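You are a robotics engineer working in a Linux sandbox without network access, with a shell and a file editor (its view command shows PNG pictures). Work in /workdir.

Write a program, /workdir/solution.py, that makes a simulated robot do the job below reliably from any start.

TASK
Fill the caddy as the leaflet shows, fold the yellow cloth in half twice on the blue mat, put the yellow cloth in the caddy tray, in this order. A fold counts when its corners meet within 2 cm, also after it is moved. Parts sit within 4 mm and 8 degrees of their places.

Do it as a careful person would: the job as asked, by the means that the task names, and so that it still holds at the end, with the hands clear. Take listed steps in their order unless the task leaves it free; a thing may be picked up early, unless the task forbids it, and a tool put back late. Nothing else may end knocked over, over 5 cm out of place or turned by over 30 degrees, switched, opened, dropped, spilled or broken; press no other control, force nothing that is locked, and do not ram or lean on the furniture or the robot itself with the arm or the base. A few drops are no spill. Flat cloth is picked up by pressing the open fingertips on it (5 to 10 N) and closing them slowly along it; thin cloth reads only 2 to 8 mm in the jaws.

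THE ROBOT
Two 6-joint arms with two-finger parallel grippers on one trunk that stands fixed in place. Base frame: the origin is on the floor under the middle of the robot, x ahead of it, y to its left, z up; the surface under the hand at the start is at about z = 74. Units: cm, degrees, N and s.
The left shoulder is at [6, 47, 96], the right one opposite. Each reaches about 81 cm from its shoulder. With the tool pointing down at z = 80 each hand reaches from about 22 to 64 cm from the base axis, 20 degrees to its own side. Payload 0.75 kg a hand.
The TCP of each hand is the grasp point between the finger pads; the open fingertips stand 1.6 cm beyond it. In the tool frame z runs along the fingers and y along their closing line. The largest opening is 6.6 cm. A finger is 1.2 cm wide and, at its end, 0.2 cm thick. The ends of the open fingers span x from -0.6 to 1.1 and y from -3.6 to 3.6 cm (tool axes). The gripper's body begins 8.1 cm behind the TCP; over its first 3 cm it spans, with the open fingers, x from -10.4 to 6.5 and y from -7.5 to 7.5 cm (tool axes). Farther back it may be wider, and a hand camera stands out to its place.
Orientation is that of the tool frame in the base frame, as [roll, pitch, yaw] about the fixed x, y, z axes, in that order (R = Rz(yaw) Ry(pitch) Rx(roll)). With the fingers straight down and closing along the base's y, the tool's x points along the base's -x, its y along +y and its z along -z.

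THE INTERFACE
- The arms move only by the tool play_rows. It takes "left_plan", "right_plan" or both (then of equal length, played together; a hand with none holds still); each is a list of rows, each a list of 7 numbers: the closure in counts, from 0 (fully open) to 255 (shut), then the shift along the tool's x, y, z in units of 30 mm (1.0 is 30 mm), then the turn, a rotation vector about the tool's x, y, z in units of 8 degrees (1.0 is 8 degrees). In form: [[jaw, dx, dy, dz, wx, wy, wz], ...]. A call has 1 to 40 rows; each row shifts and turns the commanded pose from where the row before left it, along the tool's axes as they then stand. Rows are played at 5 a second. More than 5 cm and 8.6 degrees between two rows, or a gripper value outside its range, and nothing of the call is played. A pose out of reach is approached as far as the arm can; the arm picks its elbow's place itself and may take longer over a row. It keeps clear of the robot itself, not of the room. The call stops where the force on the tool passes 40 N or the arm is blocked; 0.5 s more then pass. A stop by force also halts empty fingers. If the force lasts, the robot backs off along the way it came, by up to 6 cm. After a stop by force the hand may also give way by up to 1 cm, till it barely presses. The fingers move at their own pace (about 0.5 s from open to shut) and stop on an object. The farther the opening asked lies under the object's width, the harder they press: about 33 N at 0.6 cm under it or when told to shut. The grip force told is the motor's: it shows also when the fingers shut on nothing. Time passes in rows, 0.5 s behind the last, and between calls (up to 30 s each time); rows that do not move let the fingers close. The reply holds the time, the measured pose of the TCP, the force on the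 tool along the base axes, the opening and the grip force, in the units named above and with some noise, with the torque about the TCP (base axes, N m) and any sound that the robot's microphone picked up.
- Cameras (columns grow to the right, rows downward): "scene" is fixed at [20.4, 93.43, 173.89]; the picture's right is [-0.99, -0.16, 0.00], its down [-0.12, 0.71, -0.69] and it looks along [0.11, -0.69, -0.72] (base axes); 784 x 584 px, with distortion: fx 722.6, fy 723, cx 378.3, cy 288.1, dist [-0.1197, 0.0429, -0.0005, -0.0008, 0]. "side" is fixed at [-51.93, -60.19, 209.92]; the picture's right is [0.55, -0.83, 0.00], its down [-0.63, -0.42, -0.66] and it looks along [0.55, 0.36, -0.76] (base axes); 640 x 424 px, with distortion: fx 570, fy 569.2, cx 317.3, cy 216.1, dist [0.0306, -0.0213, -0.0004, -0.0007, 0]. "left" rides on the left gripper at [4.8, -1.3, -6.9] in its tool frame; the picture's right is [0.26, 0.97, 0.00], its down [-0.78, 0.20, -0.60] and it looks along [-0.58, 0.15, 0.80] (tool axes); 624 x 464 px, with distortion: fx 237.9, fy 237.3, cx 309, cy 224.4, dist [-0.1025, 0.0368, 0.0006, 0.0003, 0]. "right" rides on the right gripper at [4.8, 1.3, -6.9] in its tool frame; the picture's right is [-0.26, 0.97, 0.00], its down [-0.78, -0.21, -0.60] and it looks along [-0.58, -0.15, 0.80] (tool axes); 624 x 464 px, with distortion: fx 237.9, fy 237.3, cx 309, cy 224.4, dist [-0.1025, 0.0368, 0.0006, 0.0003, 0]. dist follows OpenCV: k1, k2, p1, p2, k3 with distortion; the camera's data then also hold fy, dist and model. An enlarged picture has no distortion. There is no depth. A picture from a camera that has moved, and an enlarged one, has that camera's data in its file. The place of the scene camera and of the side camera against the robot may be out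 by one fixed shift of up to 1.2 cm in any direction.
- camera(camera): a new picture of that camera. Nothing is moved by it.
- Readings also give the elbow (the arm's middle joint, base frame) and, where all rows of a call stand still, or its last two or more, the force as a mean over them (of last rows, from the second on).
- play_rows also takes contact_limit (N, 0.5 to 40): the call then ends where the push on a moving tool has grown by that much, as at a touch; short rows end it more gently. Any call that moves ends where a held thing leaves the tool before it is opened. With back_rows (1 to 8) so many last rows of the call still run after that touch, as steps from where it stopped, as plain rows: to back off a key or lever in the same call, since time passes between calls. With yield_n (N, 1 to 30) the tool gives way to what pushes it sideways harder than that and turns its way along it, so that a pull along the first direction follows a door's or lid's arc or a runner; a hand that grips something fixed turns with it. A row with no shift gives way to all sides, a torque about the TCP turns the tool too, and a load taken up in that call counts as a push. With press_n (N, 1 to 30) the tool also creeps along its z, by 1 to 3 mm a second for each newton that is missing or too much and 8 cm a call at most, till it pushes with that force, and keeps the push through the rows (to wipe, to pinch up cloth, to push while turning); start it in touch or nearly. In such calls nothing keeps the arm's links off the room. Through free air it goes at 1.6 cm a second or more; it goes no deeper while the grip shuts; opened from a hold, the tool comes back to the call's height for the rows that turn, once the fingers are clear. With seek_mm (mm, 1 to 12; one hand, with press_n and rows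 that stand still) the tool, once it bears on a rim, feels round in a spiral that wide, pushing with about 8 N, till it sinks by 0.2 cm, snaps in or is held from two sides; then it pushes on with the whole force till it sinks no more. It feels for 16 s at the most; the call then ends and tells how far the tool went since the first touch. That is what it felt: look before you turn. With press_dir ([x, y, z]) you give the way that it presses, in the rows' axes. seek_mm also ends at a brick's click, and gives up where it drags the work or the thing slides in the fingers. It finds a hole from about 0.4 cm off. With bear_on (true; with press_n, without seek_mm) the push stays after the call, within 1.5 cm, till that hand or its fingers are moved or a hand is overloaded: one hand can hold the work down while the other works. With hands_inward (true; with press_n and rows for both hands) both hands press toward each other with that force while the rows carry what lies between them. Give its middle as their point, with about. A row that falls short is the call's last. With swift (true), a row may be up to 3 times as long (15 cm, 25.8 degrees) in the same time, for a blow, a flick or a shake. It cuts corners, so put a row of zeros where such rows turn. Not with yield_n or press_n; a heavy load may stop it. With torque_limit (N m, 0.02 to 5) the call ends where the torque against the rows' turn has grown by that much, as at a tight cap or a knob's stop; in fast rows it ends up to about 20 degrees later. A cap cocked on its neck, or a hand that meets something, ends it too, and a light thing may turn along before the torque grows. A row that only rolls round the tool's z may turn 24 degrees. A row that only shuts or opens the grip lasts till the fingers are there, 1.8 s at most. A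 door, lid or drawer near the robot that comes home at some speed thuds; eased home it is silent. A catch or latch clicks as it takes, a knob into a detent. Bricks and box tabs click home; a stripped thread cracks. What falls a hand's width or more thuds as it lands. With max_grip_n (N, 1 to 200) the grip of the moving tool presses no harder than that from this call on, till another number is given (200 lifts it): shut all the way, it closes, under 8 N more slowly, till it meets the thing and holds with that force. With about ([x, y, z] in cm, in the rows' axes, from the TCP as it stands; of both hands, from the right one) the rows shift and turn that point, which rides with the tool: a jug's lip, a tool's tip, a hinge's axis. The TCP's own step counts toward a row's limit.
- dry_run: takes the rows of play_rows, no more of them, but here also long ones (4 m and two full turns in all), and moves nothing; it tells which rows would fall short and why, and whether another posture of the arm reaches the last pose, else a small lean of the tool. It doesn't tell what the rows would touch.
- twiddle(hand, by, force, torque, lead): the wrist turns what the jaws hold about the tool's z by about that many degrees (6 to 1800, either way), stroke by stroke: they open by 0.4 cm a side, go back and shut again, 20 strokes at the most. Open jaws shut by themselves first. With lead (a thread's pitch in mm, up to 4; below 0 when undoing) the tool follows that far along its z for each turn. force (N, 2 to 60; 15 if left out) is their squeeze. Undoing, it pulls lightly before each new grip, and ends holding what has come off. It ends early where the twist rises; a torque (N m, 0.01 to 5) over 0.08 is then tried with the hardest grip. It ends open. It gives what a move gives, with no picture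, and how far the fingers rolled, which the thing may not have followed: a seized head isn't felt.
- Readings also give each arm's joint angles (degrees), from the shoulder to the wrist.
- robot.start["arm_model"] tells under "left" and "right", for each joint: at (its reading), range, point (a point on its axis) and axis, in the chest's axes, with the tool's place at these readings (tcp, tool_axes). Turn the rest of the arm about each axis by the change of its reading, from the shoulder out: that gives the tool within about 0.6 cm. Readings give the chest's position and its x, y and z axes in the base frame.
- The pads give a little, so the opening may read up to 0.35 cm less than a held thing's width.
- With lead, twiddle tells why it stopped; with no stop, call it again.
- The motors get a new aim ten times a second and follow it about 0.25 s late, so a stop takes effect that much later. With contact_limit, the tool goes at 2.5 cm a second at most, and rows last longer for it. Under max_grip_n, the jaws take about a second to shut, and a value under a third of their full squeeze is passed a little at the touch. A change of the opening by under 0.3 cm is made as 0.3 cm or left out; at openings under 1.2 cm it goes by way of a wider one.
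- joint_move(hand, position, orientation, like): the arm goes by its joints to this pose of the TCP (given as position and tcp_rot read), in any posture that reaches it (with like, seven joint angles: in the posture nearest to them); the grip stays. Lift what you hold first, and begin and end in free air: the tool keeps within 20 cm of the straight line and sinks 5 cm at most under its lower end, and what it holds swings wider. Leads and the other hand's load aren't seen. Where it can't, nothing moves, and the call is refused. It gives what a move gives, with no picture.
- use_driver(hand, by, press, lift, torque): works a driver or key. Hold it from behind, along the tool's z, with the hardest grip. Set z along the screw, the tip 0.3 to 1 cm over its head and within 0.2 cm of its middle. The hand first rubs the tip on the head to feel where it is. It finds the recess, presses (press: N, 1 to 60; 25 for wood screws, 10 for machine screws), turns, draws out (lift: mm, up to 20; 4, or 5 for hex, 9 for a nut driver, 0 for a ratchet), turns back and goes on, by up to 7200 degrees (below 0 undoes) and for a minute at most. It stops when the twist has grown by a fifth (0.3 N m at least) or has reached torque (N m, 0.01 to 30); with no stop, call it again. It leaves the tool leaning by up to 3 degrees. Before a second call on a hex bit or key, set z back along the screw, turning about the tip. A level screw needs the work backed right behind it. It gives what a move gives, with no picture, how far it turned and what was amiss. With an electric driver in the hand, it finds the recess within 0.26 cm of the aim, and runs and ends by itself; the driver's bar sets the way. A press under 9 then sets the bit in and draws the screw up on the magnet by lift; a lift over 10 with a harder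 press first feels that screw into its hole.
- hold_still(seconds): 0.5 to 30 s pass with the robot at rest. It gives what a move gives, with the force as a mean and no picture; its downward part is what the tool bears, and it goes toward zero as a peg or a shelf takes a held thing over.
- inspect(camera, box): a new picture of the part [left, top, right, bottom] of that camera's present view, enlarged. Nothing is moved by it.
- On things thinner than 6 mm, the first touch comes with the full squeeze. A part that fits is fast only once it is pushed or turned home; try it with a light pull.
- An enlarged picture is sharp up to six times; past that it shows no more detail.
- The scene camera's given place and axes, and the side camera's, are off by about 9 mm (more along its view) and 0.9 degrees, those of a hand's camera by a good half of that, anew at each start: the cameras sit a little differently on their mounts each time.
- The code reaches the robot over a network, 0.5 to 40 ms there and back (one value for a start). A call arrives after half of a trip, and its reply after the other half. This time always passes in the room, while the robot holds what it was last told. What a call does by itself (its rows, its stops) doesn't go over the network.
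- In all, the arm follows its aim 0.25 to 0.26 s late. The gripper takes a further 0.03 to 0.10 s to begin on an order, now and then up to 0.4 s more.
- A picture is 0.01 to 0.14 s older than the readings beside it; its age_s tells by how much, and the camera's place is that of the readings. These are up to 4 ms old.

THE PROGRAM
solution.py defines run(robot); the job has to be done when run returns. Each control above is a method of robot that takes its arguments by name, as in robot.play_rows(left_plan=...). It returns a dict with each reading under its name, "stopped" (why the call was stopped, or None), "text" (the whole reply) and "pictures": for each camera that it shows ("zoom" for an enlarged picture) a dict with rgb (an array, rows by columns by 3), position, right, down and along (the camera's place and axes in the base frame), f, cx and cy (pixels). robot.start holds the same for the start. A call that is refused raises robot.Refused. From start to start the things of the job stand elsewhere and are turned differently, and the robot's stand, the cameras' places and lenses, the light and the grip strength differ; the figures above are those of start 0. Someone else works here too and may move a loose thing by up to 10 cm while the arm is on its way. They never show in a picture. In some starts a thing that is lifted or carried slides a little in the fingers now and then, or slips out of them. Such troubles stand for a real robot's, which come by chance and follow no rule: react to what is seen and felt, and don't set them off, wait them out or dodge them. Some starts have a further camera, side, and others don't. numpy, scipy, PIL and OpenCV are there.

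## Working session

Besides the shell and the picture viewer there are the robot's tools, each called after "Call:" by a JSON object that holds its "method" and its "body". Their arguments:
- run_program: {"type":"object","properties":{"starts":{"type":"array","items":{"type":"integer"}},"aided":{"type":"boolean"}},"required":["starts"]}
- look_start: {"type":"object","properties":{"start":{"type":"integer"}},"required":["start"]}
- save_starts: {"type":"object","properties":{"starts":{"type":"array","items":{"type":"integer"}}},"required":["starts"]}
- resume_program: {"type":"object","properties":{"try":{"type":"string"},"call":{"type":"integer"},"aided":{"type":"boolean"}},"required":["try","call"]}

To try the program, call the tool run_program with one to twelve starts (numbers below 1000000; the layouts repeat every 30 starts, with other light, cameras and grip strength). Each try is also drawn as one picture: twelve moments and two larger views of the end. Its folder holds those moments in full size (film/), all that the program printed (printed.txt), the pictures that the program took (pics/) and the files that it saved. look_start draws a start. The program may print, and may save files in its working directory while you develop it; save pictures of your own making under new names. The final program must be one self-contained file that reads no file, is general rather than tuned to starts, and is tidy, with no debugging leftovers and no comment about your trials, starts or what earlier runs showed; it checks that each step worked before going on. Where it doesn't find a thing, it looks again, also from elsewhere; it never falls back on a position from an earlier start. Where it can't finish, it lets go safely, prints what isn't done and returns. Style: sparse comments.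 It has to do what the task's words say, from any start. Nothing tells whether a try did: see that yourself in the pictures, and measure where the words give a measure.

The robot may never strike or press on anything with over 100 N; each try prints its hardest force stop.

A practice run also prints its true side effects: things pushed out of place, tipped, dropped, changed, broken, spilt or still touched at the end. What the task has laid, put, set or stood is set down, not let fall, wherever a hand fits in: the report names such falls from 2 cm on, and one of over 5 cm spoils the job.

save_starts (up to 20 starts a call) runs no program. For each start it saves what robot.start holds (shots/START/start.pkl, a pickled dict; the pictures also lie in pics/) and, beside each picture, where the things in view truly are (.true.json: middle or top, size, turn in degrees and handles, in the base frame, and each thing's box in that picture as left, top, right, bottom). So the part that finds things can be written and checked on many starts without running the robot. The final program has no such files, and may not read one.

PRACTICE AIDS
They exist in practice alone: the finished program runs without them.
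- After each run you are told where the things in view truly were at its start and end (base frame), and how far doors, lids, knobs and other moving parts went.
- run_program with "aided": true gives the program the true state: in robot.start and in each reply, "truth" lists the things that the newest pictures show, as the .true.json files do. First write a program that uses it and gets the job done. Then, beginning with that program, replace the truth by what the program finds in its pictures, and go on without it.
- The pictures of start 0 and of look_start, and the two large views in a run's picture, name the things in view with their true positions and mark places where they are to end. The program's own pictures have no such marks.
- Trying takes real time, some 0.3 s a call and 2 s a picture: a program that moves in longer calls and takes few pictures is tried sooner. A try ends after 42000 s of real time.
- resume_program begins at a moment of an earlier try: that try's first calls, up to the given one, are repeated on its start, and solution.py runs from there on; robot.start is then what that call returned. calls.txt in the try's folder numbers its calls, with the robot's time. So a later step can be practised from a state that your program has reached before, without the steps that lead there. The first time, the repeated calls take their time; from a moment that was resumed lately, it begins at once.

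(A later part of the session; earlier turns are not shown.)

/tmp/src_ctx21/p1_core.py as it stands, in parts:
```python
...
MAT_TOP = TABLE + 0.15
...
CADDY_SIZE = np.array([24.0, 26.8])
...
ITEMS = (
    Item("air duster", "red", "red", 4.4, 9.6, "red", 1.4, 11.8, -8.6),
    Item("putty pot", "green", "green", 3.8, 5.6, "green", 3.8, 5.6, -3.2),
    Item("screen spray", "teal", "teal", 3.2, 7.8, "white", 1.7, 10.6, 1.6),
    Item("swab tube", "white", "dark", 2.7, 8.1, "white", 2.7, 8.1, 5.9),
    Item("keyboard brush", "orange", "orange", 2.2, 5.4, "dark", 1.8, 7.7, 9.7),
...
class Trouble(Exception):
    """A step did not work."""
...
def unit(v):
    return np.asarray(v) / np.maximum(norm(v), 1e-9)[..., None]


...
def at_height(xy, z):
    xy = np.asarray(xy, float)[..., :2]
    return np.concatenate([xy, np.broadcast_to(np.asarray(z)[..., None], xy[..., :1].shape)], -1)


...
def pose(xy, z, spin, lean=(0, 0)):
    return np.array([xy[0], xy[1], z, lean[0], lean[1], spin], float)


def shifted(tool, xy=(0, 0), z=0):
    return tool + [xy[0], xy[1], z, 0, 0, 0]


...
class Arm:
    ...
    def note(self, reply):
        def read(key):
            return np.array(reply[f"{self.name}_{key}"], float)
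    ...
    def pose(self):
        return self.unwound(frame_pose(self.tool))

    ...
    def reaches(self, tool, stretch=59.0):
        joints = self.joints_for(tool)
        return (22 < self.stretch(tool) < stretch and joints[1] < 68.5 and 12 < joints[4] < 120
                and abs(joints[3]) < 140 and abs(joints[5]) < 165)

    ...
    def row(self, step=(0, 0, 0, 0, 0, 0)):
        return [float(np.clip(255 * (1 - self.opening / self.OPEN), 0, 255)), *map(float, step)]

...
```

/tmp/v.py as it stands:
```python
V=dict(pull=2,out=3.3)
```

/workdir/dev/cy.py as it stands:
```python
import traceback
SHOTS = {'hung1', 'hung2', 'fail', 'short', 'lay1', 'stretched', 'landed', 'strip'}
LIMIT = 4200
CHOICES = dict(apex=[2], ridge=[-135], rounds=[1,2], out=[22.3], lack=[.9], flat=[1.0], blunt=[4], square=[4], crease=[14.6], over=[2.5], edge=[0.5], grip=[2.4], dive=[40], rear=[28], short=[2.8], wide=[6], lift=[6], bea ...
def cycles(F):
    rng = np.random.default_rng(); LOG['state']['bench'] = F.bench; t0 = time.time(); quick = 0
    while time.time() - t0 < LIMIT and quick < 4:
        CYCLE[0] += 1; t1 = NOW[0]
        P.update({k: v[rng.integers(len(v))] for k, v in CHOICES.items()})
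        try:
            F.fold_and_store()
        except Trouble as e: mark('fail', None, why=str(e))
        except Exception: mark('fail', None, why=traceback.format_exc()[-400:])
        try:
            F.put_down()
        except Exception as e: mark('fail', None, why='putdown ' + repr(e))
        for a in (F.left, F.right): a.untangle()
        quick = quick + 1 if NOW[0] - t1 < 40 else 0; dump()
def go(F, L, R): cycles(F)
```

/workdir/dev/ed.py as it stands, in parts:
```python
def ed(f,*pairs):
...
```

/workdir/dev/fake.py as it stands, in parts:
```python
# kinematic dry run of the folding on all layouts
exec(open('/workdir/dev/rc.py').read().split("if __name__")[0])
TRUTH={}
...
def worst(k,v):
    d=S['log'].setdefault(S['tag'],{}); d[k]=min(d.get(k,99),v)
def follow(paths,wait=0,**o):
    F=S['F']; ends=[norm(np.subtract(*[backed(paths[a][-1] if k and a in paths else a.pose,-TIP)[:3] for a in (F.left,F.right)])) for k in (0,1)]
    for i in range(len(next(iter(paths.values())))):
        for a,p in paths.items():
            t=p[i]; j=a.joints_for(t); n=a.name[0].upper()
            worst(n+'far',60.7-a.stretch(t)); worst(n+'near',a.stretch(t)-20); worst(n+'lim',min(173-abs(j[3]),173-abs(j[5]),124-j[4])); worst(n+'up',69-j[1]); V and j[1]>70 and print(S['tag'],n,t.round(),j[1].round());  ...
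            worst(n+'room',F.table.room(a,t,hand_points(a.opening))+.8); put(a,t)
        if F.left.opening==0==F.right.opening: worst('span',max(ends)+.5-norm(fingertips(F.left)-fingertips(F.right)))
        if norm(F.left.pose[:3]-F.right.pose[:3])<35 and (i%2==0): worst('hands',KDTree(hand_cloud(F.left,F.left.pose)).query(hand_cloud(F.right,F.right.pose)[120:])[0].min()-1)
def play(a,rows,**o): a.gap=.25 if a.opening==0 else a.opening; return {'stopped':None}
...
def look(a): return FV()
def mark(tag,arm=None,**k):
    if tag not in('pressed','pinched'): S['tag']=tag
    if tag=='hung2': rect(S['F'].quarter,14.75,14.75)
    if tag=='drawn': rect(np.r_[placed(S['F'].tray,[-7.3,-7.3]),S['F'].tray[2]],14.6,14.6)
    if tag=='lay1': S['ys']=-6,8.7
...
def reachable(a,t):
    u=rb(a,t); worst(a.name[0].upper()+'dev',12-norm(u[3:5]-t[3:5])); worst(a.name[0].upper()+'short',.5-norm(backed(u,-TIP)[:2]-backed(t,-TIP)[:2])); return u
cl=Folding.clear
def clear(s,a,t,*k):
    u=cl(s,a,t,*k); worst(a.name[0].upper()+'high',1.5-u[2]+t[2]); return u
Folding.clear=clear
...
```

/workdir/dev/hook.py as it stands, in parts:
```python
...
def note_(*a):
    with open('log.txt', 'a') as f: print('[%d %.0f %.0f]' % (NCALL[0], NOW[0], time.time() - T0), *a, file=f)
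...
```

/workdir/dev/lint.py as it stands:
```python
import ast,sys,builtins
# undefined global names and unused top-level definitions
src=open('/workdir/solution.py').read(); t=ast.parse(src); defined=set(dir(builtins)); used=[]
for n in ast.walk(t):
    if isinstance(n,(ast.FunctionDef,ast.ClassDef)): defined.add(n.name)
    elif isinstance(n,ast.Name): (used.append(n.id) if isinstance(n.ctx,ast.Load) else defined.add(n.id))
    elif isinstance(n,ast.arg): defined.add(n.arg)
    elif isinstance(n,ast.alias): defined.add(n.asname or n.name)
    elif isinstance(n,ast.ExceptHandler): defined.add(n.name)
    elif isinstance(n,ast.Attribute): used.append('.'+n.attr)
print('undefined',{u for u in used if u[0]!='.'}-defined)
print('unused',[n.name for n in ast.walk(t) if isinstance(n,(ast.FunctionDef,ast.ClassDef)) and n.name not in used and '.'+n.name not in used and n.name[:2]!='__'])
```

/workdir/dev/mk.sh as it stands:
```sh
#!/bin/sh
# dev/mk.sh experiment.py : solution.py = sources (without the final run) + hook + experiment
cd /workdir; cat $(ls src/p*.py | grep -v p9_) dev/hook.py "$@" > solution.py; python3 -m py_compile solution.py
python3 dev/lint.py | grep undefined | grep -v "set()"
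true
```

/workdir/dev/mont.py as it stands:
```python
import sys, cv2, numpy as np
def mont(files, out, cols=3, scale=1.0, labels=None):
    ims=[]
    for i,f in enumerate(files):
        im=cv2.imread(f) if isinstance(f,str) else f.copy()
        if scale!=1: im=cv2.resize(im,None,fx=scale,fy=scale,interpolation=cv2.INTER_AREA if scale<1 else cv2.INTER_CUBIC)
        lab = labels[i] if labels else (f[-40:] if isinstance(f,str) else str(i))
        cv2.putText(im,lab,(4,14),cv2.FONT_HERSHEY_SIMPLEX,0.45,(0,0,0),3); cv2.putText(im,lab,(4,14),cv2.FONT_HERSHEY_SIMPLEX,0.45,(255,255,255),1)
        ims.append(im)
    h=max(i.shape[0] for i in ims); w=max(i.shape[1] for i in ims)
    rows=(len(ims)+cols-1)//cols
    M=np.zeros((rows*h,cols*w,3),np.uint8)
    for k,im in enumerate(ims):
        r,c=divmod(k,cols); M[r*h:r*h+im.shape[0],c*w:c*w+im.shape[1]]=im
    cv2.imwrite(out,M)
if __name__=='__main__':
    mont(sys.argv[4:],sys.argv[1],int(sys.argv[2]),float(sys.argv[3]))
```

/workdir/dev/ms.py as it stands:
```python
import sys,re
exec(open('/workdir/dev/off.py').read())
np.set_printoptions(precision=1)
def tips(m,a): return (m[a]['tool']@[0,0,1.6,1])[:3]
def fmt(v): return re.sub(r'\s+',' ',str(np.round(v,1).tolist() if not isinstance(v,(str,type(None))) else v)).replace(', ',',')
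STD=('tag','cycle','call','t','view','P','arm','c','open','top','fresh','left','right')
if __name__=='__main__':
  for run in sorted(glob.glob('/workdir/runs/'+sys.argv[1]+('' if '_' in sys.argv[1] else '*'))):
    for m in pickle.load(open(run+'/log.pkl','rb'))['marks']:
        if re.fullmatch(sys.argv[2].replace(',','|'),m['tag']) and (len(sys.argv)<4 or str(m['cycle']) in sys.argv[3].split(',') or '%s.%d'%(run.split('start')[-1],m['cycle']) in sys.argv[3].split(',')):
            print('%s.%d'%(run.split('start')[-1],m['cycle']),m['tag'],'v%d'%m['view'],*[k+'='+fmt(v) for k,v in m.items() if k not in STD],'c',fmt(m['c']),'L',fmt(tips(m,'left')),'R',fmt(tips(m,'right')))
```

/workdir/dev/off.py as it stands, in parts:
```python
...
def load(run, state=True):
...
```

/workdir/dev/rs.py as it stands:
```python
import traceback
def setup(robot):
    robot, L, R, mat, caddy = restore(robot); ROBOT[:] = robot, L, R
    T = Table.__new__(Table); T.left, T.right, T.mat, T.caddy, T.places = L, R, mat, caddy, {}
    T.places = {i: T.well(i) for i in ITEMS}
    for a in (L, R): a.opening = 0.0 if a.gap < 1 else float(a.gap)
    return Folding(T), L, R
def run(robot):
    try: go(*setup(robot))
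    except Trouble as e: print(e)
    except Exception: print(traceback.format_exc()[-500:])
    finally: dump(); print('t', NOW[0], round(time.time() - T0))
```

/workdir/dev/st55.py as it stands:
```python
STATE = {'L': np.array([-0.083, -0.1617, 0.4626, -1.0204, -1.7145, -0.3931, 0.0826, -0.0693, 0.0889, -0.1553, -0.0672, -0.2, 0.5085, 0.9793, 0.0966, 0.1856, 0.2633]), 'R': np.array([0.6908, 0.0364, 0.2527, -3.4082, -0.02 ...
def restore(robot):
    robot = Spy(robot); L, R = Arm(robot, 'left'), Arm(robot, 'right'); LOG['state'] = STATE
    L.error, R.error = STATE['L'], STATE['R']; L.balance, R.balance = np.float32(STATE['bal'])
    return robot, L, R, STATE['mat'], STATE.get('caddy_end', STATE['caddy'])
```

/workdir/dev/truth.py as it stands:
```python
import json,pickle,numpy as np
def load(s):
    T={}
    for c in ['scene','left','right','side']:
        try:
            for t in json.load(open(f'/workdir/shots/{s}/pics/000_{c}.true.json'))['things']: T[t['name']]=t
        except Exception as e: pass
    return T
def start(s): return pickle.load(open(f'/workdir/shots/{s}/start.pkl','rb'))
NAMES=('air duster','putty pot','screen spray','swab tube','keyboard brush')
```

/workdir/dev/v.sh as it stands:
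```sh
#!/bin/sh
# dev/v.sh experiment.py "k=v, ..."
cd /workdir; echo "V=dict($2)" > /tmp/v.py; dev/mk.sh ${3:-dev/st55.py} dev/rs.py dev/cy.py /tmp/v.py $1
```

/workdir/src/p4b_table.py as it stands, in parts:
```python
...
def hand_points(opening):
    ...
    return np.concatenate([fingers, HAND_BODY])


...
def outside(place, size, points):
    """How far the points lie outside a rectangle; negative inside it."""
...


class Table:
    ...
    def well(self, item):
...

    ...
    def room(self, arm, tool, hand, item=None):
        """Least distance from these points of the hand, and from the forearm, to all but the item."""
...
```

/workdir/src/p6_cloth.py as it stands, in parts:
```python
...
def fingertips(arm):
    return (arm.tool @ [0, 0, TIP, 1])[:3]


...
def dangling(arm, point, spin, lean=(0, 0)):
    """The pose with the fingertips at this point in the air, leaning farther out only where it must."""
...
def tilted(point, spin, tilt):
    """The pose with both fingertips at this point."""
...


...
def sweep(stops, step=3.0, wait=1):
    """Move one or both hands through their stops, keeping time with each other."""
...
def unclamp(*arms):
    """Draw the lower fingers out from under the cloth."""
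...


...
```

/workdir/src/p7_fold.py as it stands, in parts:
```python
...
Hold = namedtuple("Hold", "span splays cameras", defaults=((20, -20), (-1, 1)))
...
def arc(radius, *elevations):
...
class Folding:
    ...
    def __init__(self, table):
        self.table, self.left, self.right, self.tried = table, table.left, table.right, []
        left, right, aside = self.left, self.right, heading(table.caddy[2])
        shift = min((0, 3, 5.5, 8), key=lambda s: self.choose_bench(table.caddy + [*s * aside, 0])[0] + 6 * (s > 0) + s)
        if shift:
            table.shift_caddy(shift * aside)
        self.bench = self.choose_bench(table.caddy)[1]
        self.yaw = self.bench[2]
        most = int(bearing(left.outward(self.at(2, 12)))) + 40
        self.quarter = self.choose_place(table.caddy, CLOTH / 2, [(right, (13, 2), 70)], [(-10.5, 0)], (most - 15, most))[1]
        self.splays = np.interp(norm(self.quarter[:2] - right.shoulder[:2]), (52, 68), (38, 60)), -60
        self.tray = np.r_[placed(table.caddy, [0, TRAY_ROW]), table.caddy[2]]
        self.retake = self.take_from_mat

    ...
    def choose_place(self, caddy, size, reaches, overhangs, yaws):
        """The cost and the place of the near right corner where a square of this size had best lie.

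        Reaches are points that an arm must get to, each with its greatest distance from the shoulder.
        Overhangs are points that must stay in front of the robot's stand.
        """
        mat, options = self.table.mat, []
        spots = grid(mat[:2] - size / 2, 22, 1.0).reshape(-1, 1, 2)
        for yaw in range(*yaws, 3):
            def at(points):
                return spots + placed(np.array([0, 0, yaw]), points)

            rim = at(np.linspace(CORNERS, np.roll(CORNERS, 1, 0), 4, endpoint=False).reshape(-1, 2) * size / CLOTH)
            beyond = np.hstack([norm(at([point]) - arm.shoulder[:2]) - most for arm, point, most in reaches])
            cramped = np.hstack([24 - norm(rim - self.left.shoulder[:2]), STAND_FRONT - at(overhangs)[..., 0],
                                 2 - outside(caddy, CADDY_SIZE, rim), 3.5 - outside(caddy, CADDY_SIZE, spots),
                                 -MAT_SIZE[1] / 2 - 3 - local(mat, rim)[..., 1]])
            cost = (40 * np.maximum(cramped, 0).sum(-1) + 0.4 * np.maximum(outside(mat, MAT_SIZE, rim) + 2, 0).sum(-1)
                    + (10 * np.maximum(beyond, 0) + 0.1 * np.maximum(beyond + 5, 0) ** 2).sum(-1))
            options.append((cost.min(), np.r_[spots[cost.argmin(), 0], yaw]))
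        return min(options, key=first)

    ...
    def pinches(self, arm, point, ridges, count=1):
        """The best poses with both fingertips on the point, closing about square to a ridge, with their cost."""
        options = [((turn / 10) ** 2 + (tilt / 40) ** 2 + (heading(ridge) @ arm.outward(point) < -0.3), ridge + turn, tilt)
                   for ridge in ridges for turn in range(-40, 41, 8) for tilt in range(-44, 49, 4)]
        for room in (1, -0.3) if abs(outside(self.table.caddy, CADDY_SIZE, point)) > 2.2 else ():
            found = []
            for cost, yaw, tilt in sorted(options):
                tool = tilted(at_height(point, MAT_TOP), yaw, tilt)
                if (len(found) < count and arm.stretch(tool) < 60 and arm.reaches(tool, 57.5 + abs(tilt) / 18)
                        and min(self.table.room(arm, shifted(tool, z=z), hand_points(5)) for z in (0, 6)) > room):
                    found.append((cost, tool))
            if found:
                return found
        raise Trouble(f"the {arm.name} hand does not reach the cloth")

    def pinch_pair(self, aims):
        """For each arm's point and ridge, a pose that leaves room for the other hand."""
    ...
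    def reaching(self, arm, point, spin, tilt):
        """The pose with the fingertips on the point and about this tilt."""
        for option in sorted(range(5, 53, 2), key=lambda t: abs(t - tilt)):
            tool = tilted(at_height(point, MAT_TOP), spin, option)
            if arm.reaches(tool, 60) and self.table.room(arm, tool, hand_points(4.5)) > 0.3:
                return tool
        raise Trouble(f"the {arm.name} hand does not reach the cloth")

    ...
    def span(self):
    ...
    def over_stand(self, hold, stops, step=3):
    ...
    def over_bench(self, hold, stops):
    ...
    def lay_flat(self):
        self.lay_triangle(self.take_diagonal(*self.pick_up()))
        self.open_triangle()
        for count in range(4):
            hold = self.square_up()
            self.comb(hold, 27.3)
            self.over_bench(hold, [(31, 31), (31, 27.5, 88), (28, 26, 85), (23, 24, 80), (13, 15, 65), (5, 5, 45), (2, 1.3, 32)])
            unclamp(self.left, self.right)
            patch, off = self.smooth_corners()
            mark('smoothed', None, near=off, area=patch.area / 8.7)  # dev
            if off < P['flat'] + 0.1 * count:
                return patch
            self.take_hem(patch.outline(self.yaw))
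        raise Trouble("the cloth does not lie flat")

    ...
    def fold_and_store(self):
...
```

```bash
cd /workdir && cat > /tmp/e.py <<'E'
import sys; sys.path.insert(0,'/workdir/dev')
from ed import ed
ed('src/p7_fold.py',"min((0, 3, 5.5, 8),","min((0, 3, 5, 7, 9),",
"2 - outside(caddy, CADDY_SIZE, rim), 3.5 - outside(caddy, CADDY_SIZE, spots),","2 - outside(caddy, CADDY_SIZE, rim), 3.3 - outside(caddy, CADDY_SIZE, rim[:, :3]),",
"""            self.over_bench(hold, [(31, 31), (31, 27.5, 88), (28, 26, 85), (23, 24, 80), (13, 15, 65), (5, 5, 45), (2, 1.3, 32)])
            unclamp(self.left, self.right)
""","""            self.over_bench(hold, [(31, 31), (31, 27.5), (28, 26), (23, 24), (13, 15, 75), (5, 5, 60), (2, 1.3, 60)])
            self.left.opening = self.right.opening = 1.5
            self.over_bench(hold, [(2, 1.3, 60), (2, 1.3, 60), (-2, 0.9, 100), (-2, 11, 100)])
""",
("        for option in sorted(range(5, 53","        raise Trouble(f\"the {arm.name} hand does not reach the cloth\")\n\n    def approach"),
'''        for (turn, room), option in product(((0, 0.3), (-10, -0.1)), sorted(range(5, 53, 2), key=lambda t: abs(t - tilt))):
            tool = tilted(at_height(point, MAT_TOP), spin + turn, option)
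            if arm.reaches(tool, 60) and self.table.room(arm, tool, hand_points(4.5)) > room:
                return tool
''')
ed('dev/fake.py',"worst(a.name[0].upper()+'dev',12-","worst(a.name[0].upper()+'dev',62-","'high',1.5-","'high',2.1-","+.8); put","+1.05); put")
ed('dev/rs.py',"T.places = {i: T.well(i) for i in ITEMS}","T.places = {i: T.well(i) for i in ITEMS}; T.caddy_home = caddy")
E
python3 /tmp/e.py && (python3 dev/fake.py $(seq 0 14) > /tmp/a.txt 2>&1 & python3 dev/fake.py $(seq 15 29) > /tmp/b.txt 2>&1; wait; cat /tmp/a.txt /tmp/b.txt | grep -E "shift|:|!" | cut -c1-200); cat > dev/xa.py <<'E'
def go(F, L, R):
    P.update({k:v[0] for k,v in CHOICES.items()}); P.update(V)
    F.fold_and_store()
E
dev/v.sh dev/xa.py "rounds=1"
```

```text
3 31,4,-6/-1 32,7,-21/-2 >40,10,244(-26,-13) hung1:Rjump-10.0 lay1:Rjump-10.0 
4 shift9.0 27,12,-3/8 28,15,-17/7 up:Rdev-12.0 up:Rshort-0.5 up:Rhigh-0.9 !smoothed the right hand does not reach the cloth
6 shift5.0 27,11,-3/4 27,14,-19/0 >35,14,247(-26,-12) up:Rhigh-0.9 
8 shift7.0 27,11,-6/8 29,15,-18/6 >38,21,207(-26,-10) up:Rhigh-0.9 
10 shift7.0 28,11,-9/7 28,15,-17/4 >41,19,213(-26,-10) 
11 33,9,-9/3 35,9,-15/0 >49,16,212(-26,-10) up:Rdev-3.0 
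13 27,0,0/1 27,4,-30/-3 >32,3,259(-25,-14) laid:Rhigh-1.9 
14 28,5,0/4 27,10,-25/-2 >30,10,260(-25,-14) hung1:Rjump-10.0 lay1:Rjump-10.0 
19 30,6,-6/3 34,6,-21/-1 >44,9,238(-26,-11) hung1:Rjump-10.0 lay1:Rjump-10.0 
21 shift3.0 27,12,-6/3 28,14,-17/1 >35,18,236(-26,-12) up:Rhigh-0.9 
23 27,-1,0/2 27,2,-32/-2 >31,2,259(-25,-14) laid:Rhigh-2.9 
27 27,10,-3/2 28,12,-20/-1 >31,15,249(-26,-13) hung1:Rjump-10.0 lay1:Rjump-10.0 
28 shift7.0 33,9,-15/6 35,9,-14/4 >49,14,214(-26,-11) 
```

Call:
{"method": "resume_program", "body": {"try": "126_start55", "call": 443, "aided": true}}

```text
start 55: the program ran to its end; ended at 943 s after 136 calls; force stops 0; side effects: screen cloth is still touched; picture: runs/127_start55/film.png
truly, at the start (base frame, cm): air duster middle [30.6, -3.7, 79.9], turned -101.0 degrees; putty pot middle [28.4, -20.5, 76.8], turned 137.0 degrees; screen spray middle [32.1, -10.4, 79.3], turned 51.0 degrees; swab tube middle [29.6, 2.0, 78.0], turned 95.0 degrees; keyboard brush middle [26.2, -9.1, 77.8], turned -59.0 degrees; yellow cloth middle [55.0, 25.1, 76.1], its own corners [[43.8, 27.1, 75.4], [48.0, 23.1, 74.3], [58.9, 15.5, 74.3], [61.8, 37.7, 74.4]], 30% lying open; blue mat top [50.3, 23.5, 74.2], turned -98.0 degrees; caddy tray top [47.4, -11.4, 74.4], turned -98.0 degrees; caddy middle [50.3, -11.8, 75.5], turned -98.0 degrees
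truly, at the end (base frame, cm): air duster middle [61.0, -6.7, 80.3], turned -157.0 degrees; putty pot middle [60.1, -11.9, 77.2], turned 99.0 degrees; screen spray middle [59.3, -16.6, 79.7], turned 106.0 degrees; swab tube middle [58.4, -20.9, 78.4], turned 101.0 degrees; keyboard brush middle [57.7, -24.6, 78.2], turned -49.0 degrees; yellow cloth middle [8.3, -1.5, 83.0], its own corners [[-6.4, 11.7, 83.6], [4.5, -6.1, 84.1], [18.8, -15.6, 77.9], [18.5, 12.9, 78.1]], 74% lying open; blue mat top [50.3, 23.5, 74.2], turned -98.0 degrees; caddy tray top [46.3, -12.6, 74.4], turned -101.0 degrees
truly, parts that move: white spares box right front ear turns from 90 (shut) to 0 (open) degrees: -0 at the start, -0 to -0 on the way, -0 at the end; white spares box right side turns from 90 (shut) to 0 (open) degrees: 0 at the start, 0 to 0 on the way, 0 at the end; white spares box right back ear turns from 90 (shut) to 0 (open) degrees: 0 at the start, 0 to 0 on the way, 0 at the end; white spares box inner wall turns from 90 (shut) to 0 (open) degrees: 0 at the start, 0 to 0 on the way, 0 at the end; white spares box wall top turns from 90 (shut) to 0 (open) degrees: -0 at the start, -0 to -0 on the way, -0 at the end
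the cloth does not stick out over the stand
t 942.9 959
```

```bash
cd /workdir && python3 dev/ms.py 127 stretched,paged,landed,end,shut,seen,short; python3 - <<'E'
exec(open('/workdir/dev/off.py').read())
D=load('127_start55'); print(D['n'],[ (m['tag'],m['view']) for m in D['marks'][-12:]])
E
python3 dev/tg.py 127 stretched,paged,landed,end,shut 4 full
```

```text
55.0 stretched v19 before=32.0 span=33.9 f=[-6.6,8.0] c [[27.2,19.5,117.0],[27.1,0.8,96.3],[26.4,-16.5,114.0],[28.1,2.4,93.1]] L [26.5,19.5,114.1] R [26.3,-14.4,114.3]
55.0 paged v24 c [[49.3,25.3,74.5],[52.2,19.8,74.3],[31.7,8.8,77.0],[37.2,22.5,91.6]] L [37.1,24.8,95.1] R [32.5,10.8,77.2]
55.0 stretched v25 before=13.8 span=15.6 f=[-11.6,1.3] c [[28.6,13.0,88.1],[25.5,-11.0,92.7],[26.0,-7.7,114.0],[29.6,8.4,110.3]] L [26.7,9.9,112.9] R [26.1,-5.6,114.1]
55.0 landed v27 width=19.6 c [[18.3,16.2,83.2],[16.0,-10.7,83.4],[-4.5,-8.0,86.3],[-9.0,12.5,86.2]] L [17.3,17.2,102.7] R [-4.3,-5.6,86.3]
55.0 end v29 y=-1.7 out=1.7 droop=0.0 c [[18.3,16.2,83.2],[16.0,-10.7,83.4],[-3.9,-8.7,83.9],[-8.2,13.0,86.7]] L [17.3,17.2,102.7] R [24.2,1.4,86.3]
55.0 shut v30 gap=0.0 c [[18.3,16.2,83.2],[16.0,-10.7,83.4],[-3.9,-8.7,83.9],[-8.2,13.0,86.7]] L [17.3,17.2,102.7] R [17.8,1.2,85.4]
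55.0 end v32 y=-1.7 out=1.8 droop=0.0 c [[18.3,16.2,83.2],[16.0,-10.7,83.4],[-3.9,-8.7,83.9],[-8.2,13.0,86.7]] L [17.3,17.2,102.7] R [24.1,1.7,86.4]
55.0 shut v33 gap=0.0 c [[18.3,16.2,83.2],[16.0,-10.7,83.4],[-3.9,-8.7,83.9],[-8.2,13.0,86.7]] L [17.3,17.2,102.7] R [17.7,0.8,85.3]
55.0 end v35 y=-1.4 out=1.7 droop=0.0 c [[18.3,16.2,83.2],[16.0,-10.7,83.4],[-3.9,-8.7,83.9],[-8.2,13.0,86.7]] L [17.3,17.2,102.7] R [24.1,1.8,87.0]
55.0 shut v36 gap=1.6 c [[18.3,16.2,83.2],[16.1,-10.3,83.4],[-3.9,-8.7,83.9],[-8.2,13.0,86.7]] L [17.3,17.2,102.7] R [17.6,1.0,85.2]
55.0 end v38 y=15.8 out=1.7 droop=0.0 c [[18.3,16.2,83.2],[16.1,-10.3,83.4],[-3.9,-8.7,83.9],[-8.2,13.0,86.7]] L [24.1,12.8,84.4] R [17.6,1.0,85.2]
55.0 shut v39 gap=1.9 c [[18.1,15.2,84.7],[16.3,-9.7,83.4],[-3.8,-8.8,83.9],[-8.0,13.1,86.7]] L [17.7,13.4,84.2] R [17.6,1.0,85.2]
55.0 stretched v41 before=12.8 span=14.1 f=[-10.1,-1.1] c [[26.6,11.1,113.8],[26.9,-1.9,105.3],[27.7,-10.1,83.4],[26.5,10.7,84.3]] L [26.8,9.3,113.0] R [26.4,-4.8,113.8]
43 [('stretched', 25), ('landed', 27), ('end', 29), ('shut', 30), ('end', 32), ('shut', 33), ('end', 35), ('shut', 36), ('end', 38), ('shut', 39), ('up', 40), ('stretched', 41)]
13
```

View /workdir/view/a.png

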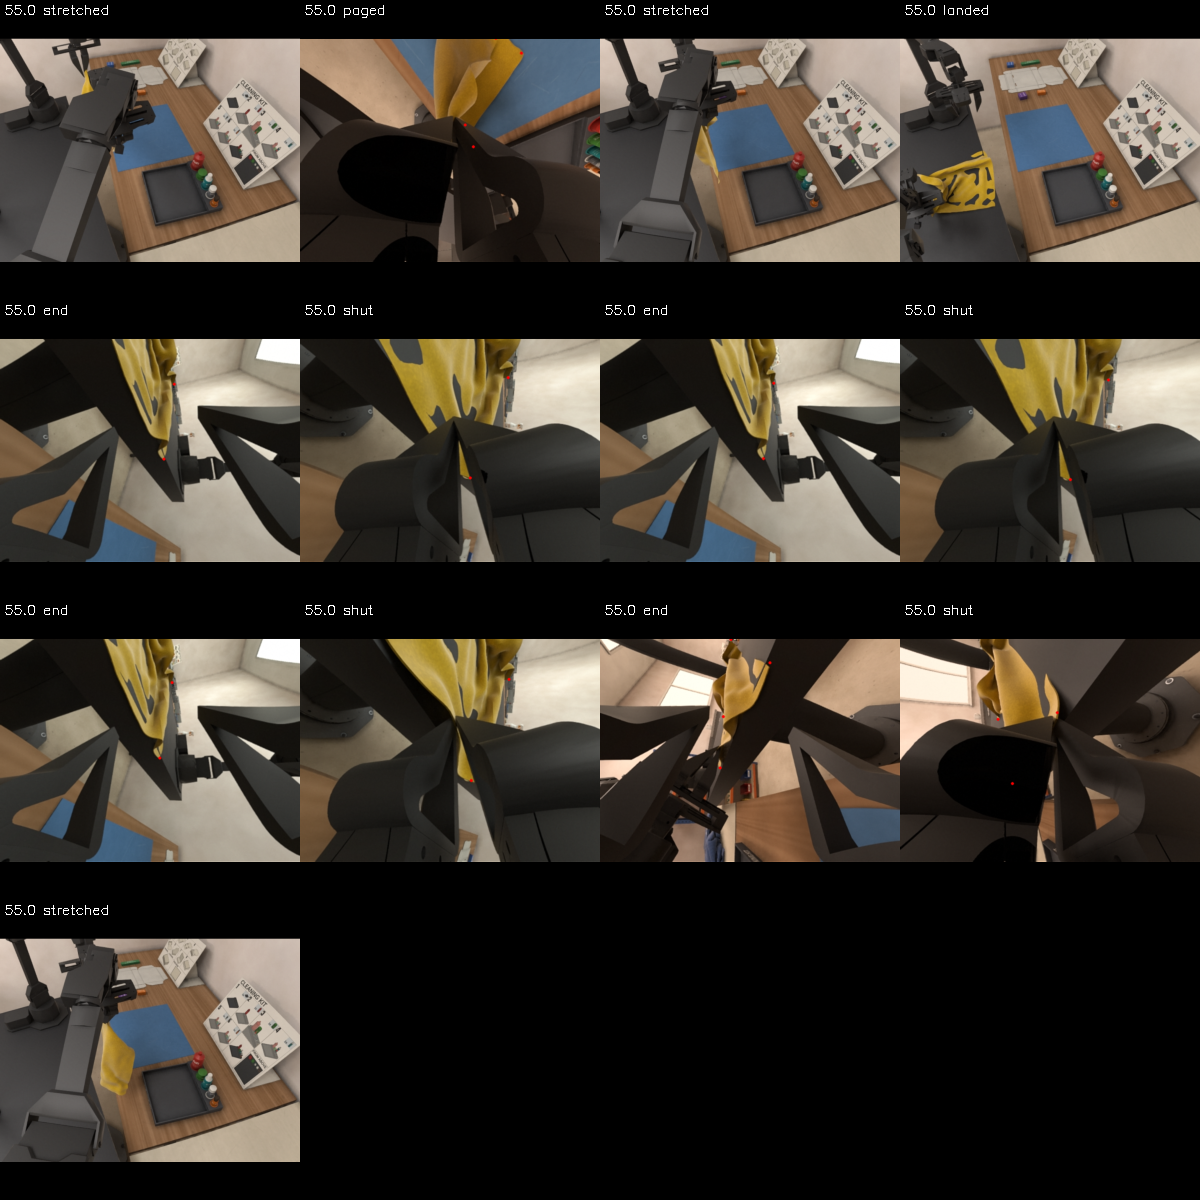

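```bash
cd /workdir
grep -n "paged\|stretched" runs/127_start55/log.txt | cut -c1-60; cat > dev/xt.py <<'E'
def go(F, L, R):
    P.update({k:v[0] for k,v in CHOICES.items()}); P.update(V)
    sweep({arm: [dangling(arm, at_height(fingertips(arm), 93), arm.pose[5])] for arm in (L, R)}, 4, wait=0)
    def st(t): note_('ST',t,'%.1f'%F.span(),L.force.round(),R.force.round(),'%.2f %.2f'%(L.gap,R.gap))
    F.over_stand(Hold(15), [(9, 31)], 4.5)
    for i in range(5):
        way = unit(fingertips(L) - fingertips(R)) @ L.tool[:3, :3]
        R.note(L.play([L.row()] * 10, press_n=6, press_dir=way.tolist())); st('press')
    mark('stretched')
    F.over_stand(Hold(14), [(9, 31)], 4.5); F.over_stand(Hold(14), [(9, 31)], 4.5)
    for s in range(16,27):
        F.over_stand(Hold(s), [(9, 31)]); st(s)
        if R.force[1]-L.force[1]>50: break
    mark('stretched'); taut=F.span()
    F.over_stand(Hold(14), [(9, 31)], 4.5); F.over_stand(Hold(16), [(9, 31)], 4.5); st('c0')
    why=follow({a:[shifted(a.pose,(0,a.side*d)) for d in np.arange(1,25)*.25] for a in (L,R)},contact_limit=8); st(why)
    hold=Hold(taut-1.2); F.over_stand(hold, [(9, 31)])
    for h in (21,19):
        F.over_stand(hold, [(5,30),(5, 21), *arc(21, 75, 55),(-18,h)]); look(R); look(L); mark('tail')
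SHOTS|={'tail'}
E
dev/v.sh dev/xt.py ""
```

```text
9:[55 792 562] MARK stretched 0.19 0.19 {'before': np.float6
13:[72 833 700] MARK paged 0.13 0.19 {}
14:[76 842 724] MARK stretched 0.13 0.19 {'before': np.float
26:[131 934 935] MARK stretched 0.19 0.16 {'before': np.floa
```

```bash
cd /workdir && ls && wc -l src/*.py && cat dev/xt.py && cat dev/v.sh dev/mk.sh
```

```text
__pycache__
dev
pics
runs
shots
solution.py
src
start0
view
   327 src/p1_core.py
   114 src/p2_view.py
   271 src/p3_survey.py
   119 src/p4_items.py
   118 src/p4b_table.py
   225 src/p5_caddy.py
   282 src/p6_cloth.py
   571 src/p7_fold.py
  2027 total
def go(F, L, R):
    P.update({k:v[0] for k,v in CHOICES.items()}); P.update(V)
    sweep({arm: [dangling(arm, at_height(fingertips(arm), 93), arm.pose[5])] for arm in (L, R)}, 4, wait=0)
    def st(t): note_('ST',t,'%.1f'%F.span(),L.force.round(),R.force.round(),'%.2f %.2f'%(L.gap,R.gap))
    F.over_stand(Hold(15), [(9, 31)], 4.5)
    for i in range(5):
        way = unit(fingertips(L) - fingertips(R)) @ L.tool[:3, :3]
        R.note(L.play([L.row()] * 10, press_n=6, press_dir=way.tolist())); st('press')
    mark('stretched')
    F.over_stand(Hold(14), [(9, 31)], 4.5); F.over_stand(Hold(14), [(9, 31)], 4.5)
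    for s in range(16,27):
        F.over_stand(Hold(s), [(9, 31)]); st(s)
        if R.force[1]-L.force[1]>50: break
    mark('stretched'); taut=F.span()
    F.over_stand(Hold(14), [(9, 31)], 4.5); F.over_stand(Hold(16), [(9, 31)], 4.5); st('c0')
    why=follow({a:[shifted(a.pose,(0,a.side*d)) for d in np.arange(1,25)*.25] for a in (L,R)},contact_limit=8); st(why)
    hold=Hold(taut-1.2); F.over_stand(hold, [(9, 31)])
    for h in (21,19):
        F.over_stand(hold, [(5,30),(5, 21), *arc(21, 75, 55),(-18,h)]); look(R); look(L); mark('tail')
SHOTS|={'tail'}
#!/bin/sh
# dev/v.sh experiment.py "k=v, ..."
cd /workdir; echo "V=dict($2)" > /tmp/v.py; dev/mk.sh ${3:-dev/st55.py} dev/rs.py dev/cy.py /tmp/v.py $1
#!/bin/sh
# dev/mk.sh experiment.py : solution.py = sources (without the final run) + hook + experiment
cd /workdir; cat $(ls src/p*.py | grep -v p9_) dev/hook.py "$@" > solution.py; python3 -m py_compile solution.py
python3 dev/lint.py | grep undefined | grep -v "set()"
true
```

Call:
{"method": "resume_program", "body": {"try": "127_start55", "call": 515, "aided": true}}

```text
start 55: the program ran to its end; ended at 880 s after 34 calls; force stops 0; side effects: screen cloth is still touched; picture: runs/128_start55/film.png
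truly, at the start (base frame, cm): air duster middle [30.6, -3.7, 79.9], turned -101.0 degrees; putty pot middle [28.4, -20.5, 76.8], turned 137.0 degrees; screen spray middle [32.1, -10.4, 79.3], turned 51.0 degrees; swab tube middle [29.6, 2.0, 78.0], turned 95.0 degrees; keyboard brush middle [26.2, -9.1, 77.8], turned -59.0 degrees; yellow cloth middle [55.0, 25.1, 76.1], its own corners [[43.8, 27.1, 75.4], [48.0, 23.1, 74.3], [58.9, 15.5, 74.3], [61.8, 37.7, 74.4]], 30% lying open; blue mat top [50.3, 23.5, 74.2], turned -98.0 degrees; caddy tray top [47.4, -11.4, 74.4], turned -98.0 degrees; caddy middle [50.3, -11.8, 75.5], turned -98.0 degrees
truly, at the end (base frame, cm): air duster middle [61.0, -6.7, 80.3], turned -157.0 degrees; putty pot middle [60.1, -11.9, 77.2], turned 99.0 degrees; screen spray middle [59.3, -16.6, 79.7], turned 106.0 degrees; swab tube middle [58.4, -20.9, 78.4], turned 101.0 degrees; keyboard brush middle [57.7, -24.6, 78.2], turned -49.0 degrees; yellow cloth middle [2.2, 3.1, 92.5], its own corners [[11.6, 17.4, 83.4], [9.1, -11.8, 83.4], [-0.6, -12.1, 101.6], [1.2, 12.4, 99.0]], 42% lying open; blue mat top [50.3, 23.5, 74.2], turned -98.0 degrees; caddy tray top [46.3, -12.6, 74.4], turned -101.0 degrees
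truly, parts that move: white spares box right front ear turns from 90 (shut) to 0 (open) degrees: -0 at the start, -0 to -0 on the way, -0 at the end; white spares box right side turns from 90 (shut) to 0 (open) degrees: 0 at the start, 0 to 0 on the way, 0 at the end; white spares box right back ear turns from 90 (shut) to 0 (open) degrees: 0 at the start, 0 to 0 on the way, 0 at the end; white spares box inner wall turns from 90 (shut) to 0 (open) degrees: 0 at the start, 0 to 0 on the way, 0 at the end; white spares box wall top turns from 90 (shut) to 0 (open) degrees: -0 at the start, -0 to -0 on the way, -0 at the end
t 880.2 453
```

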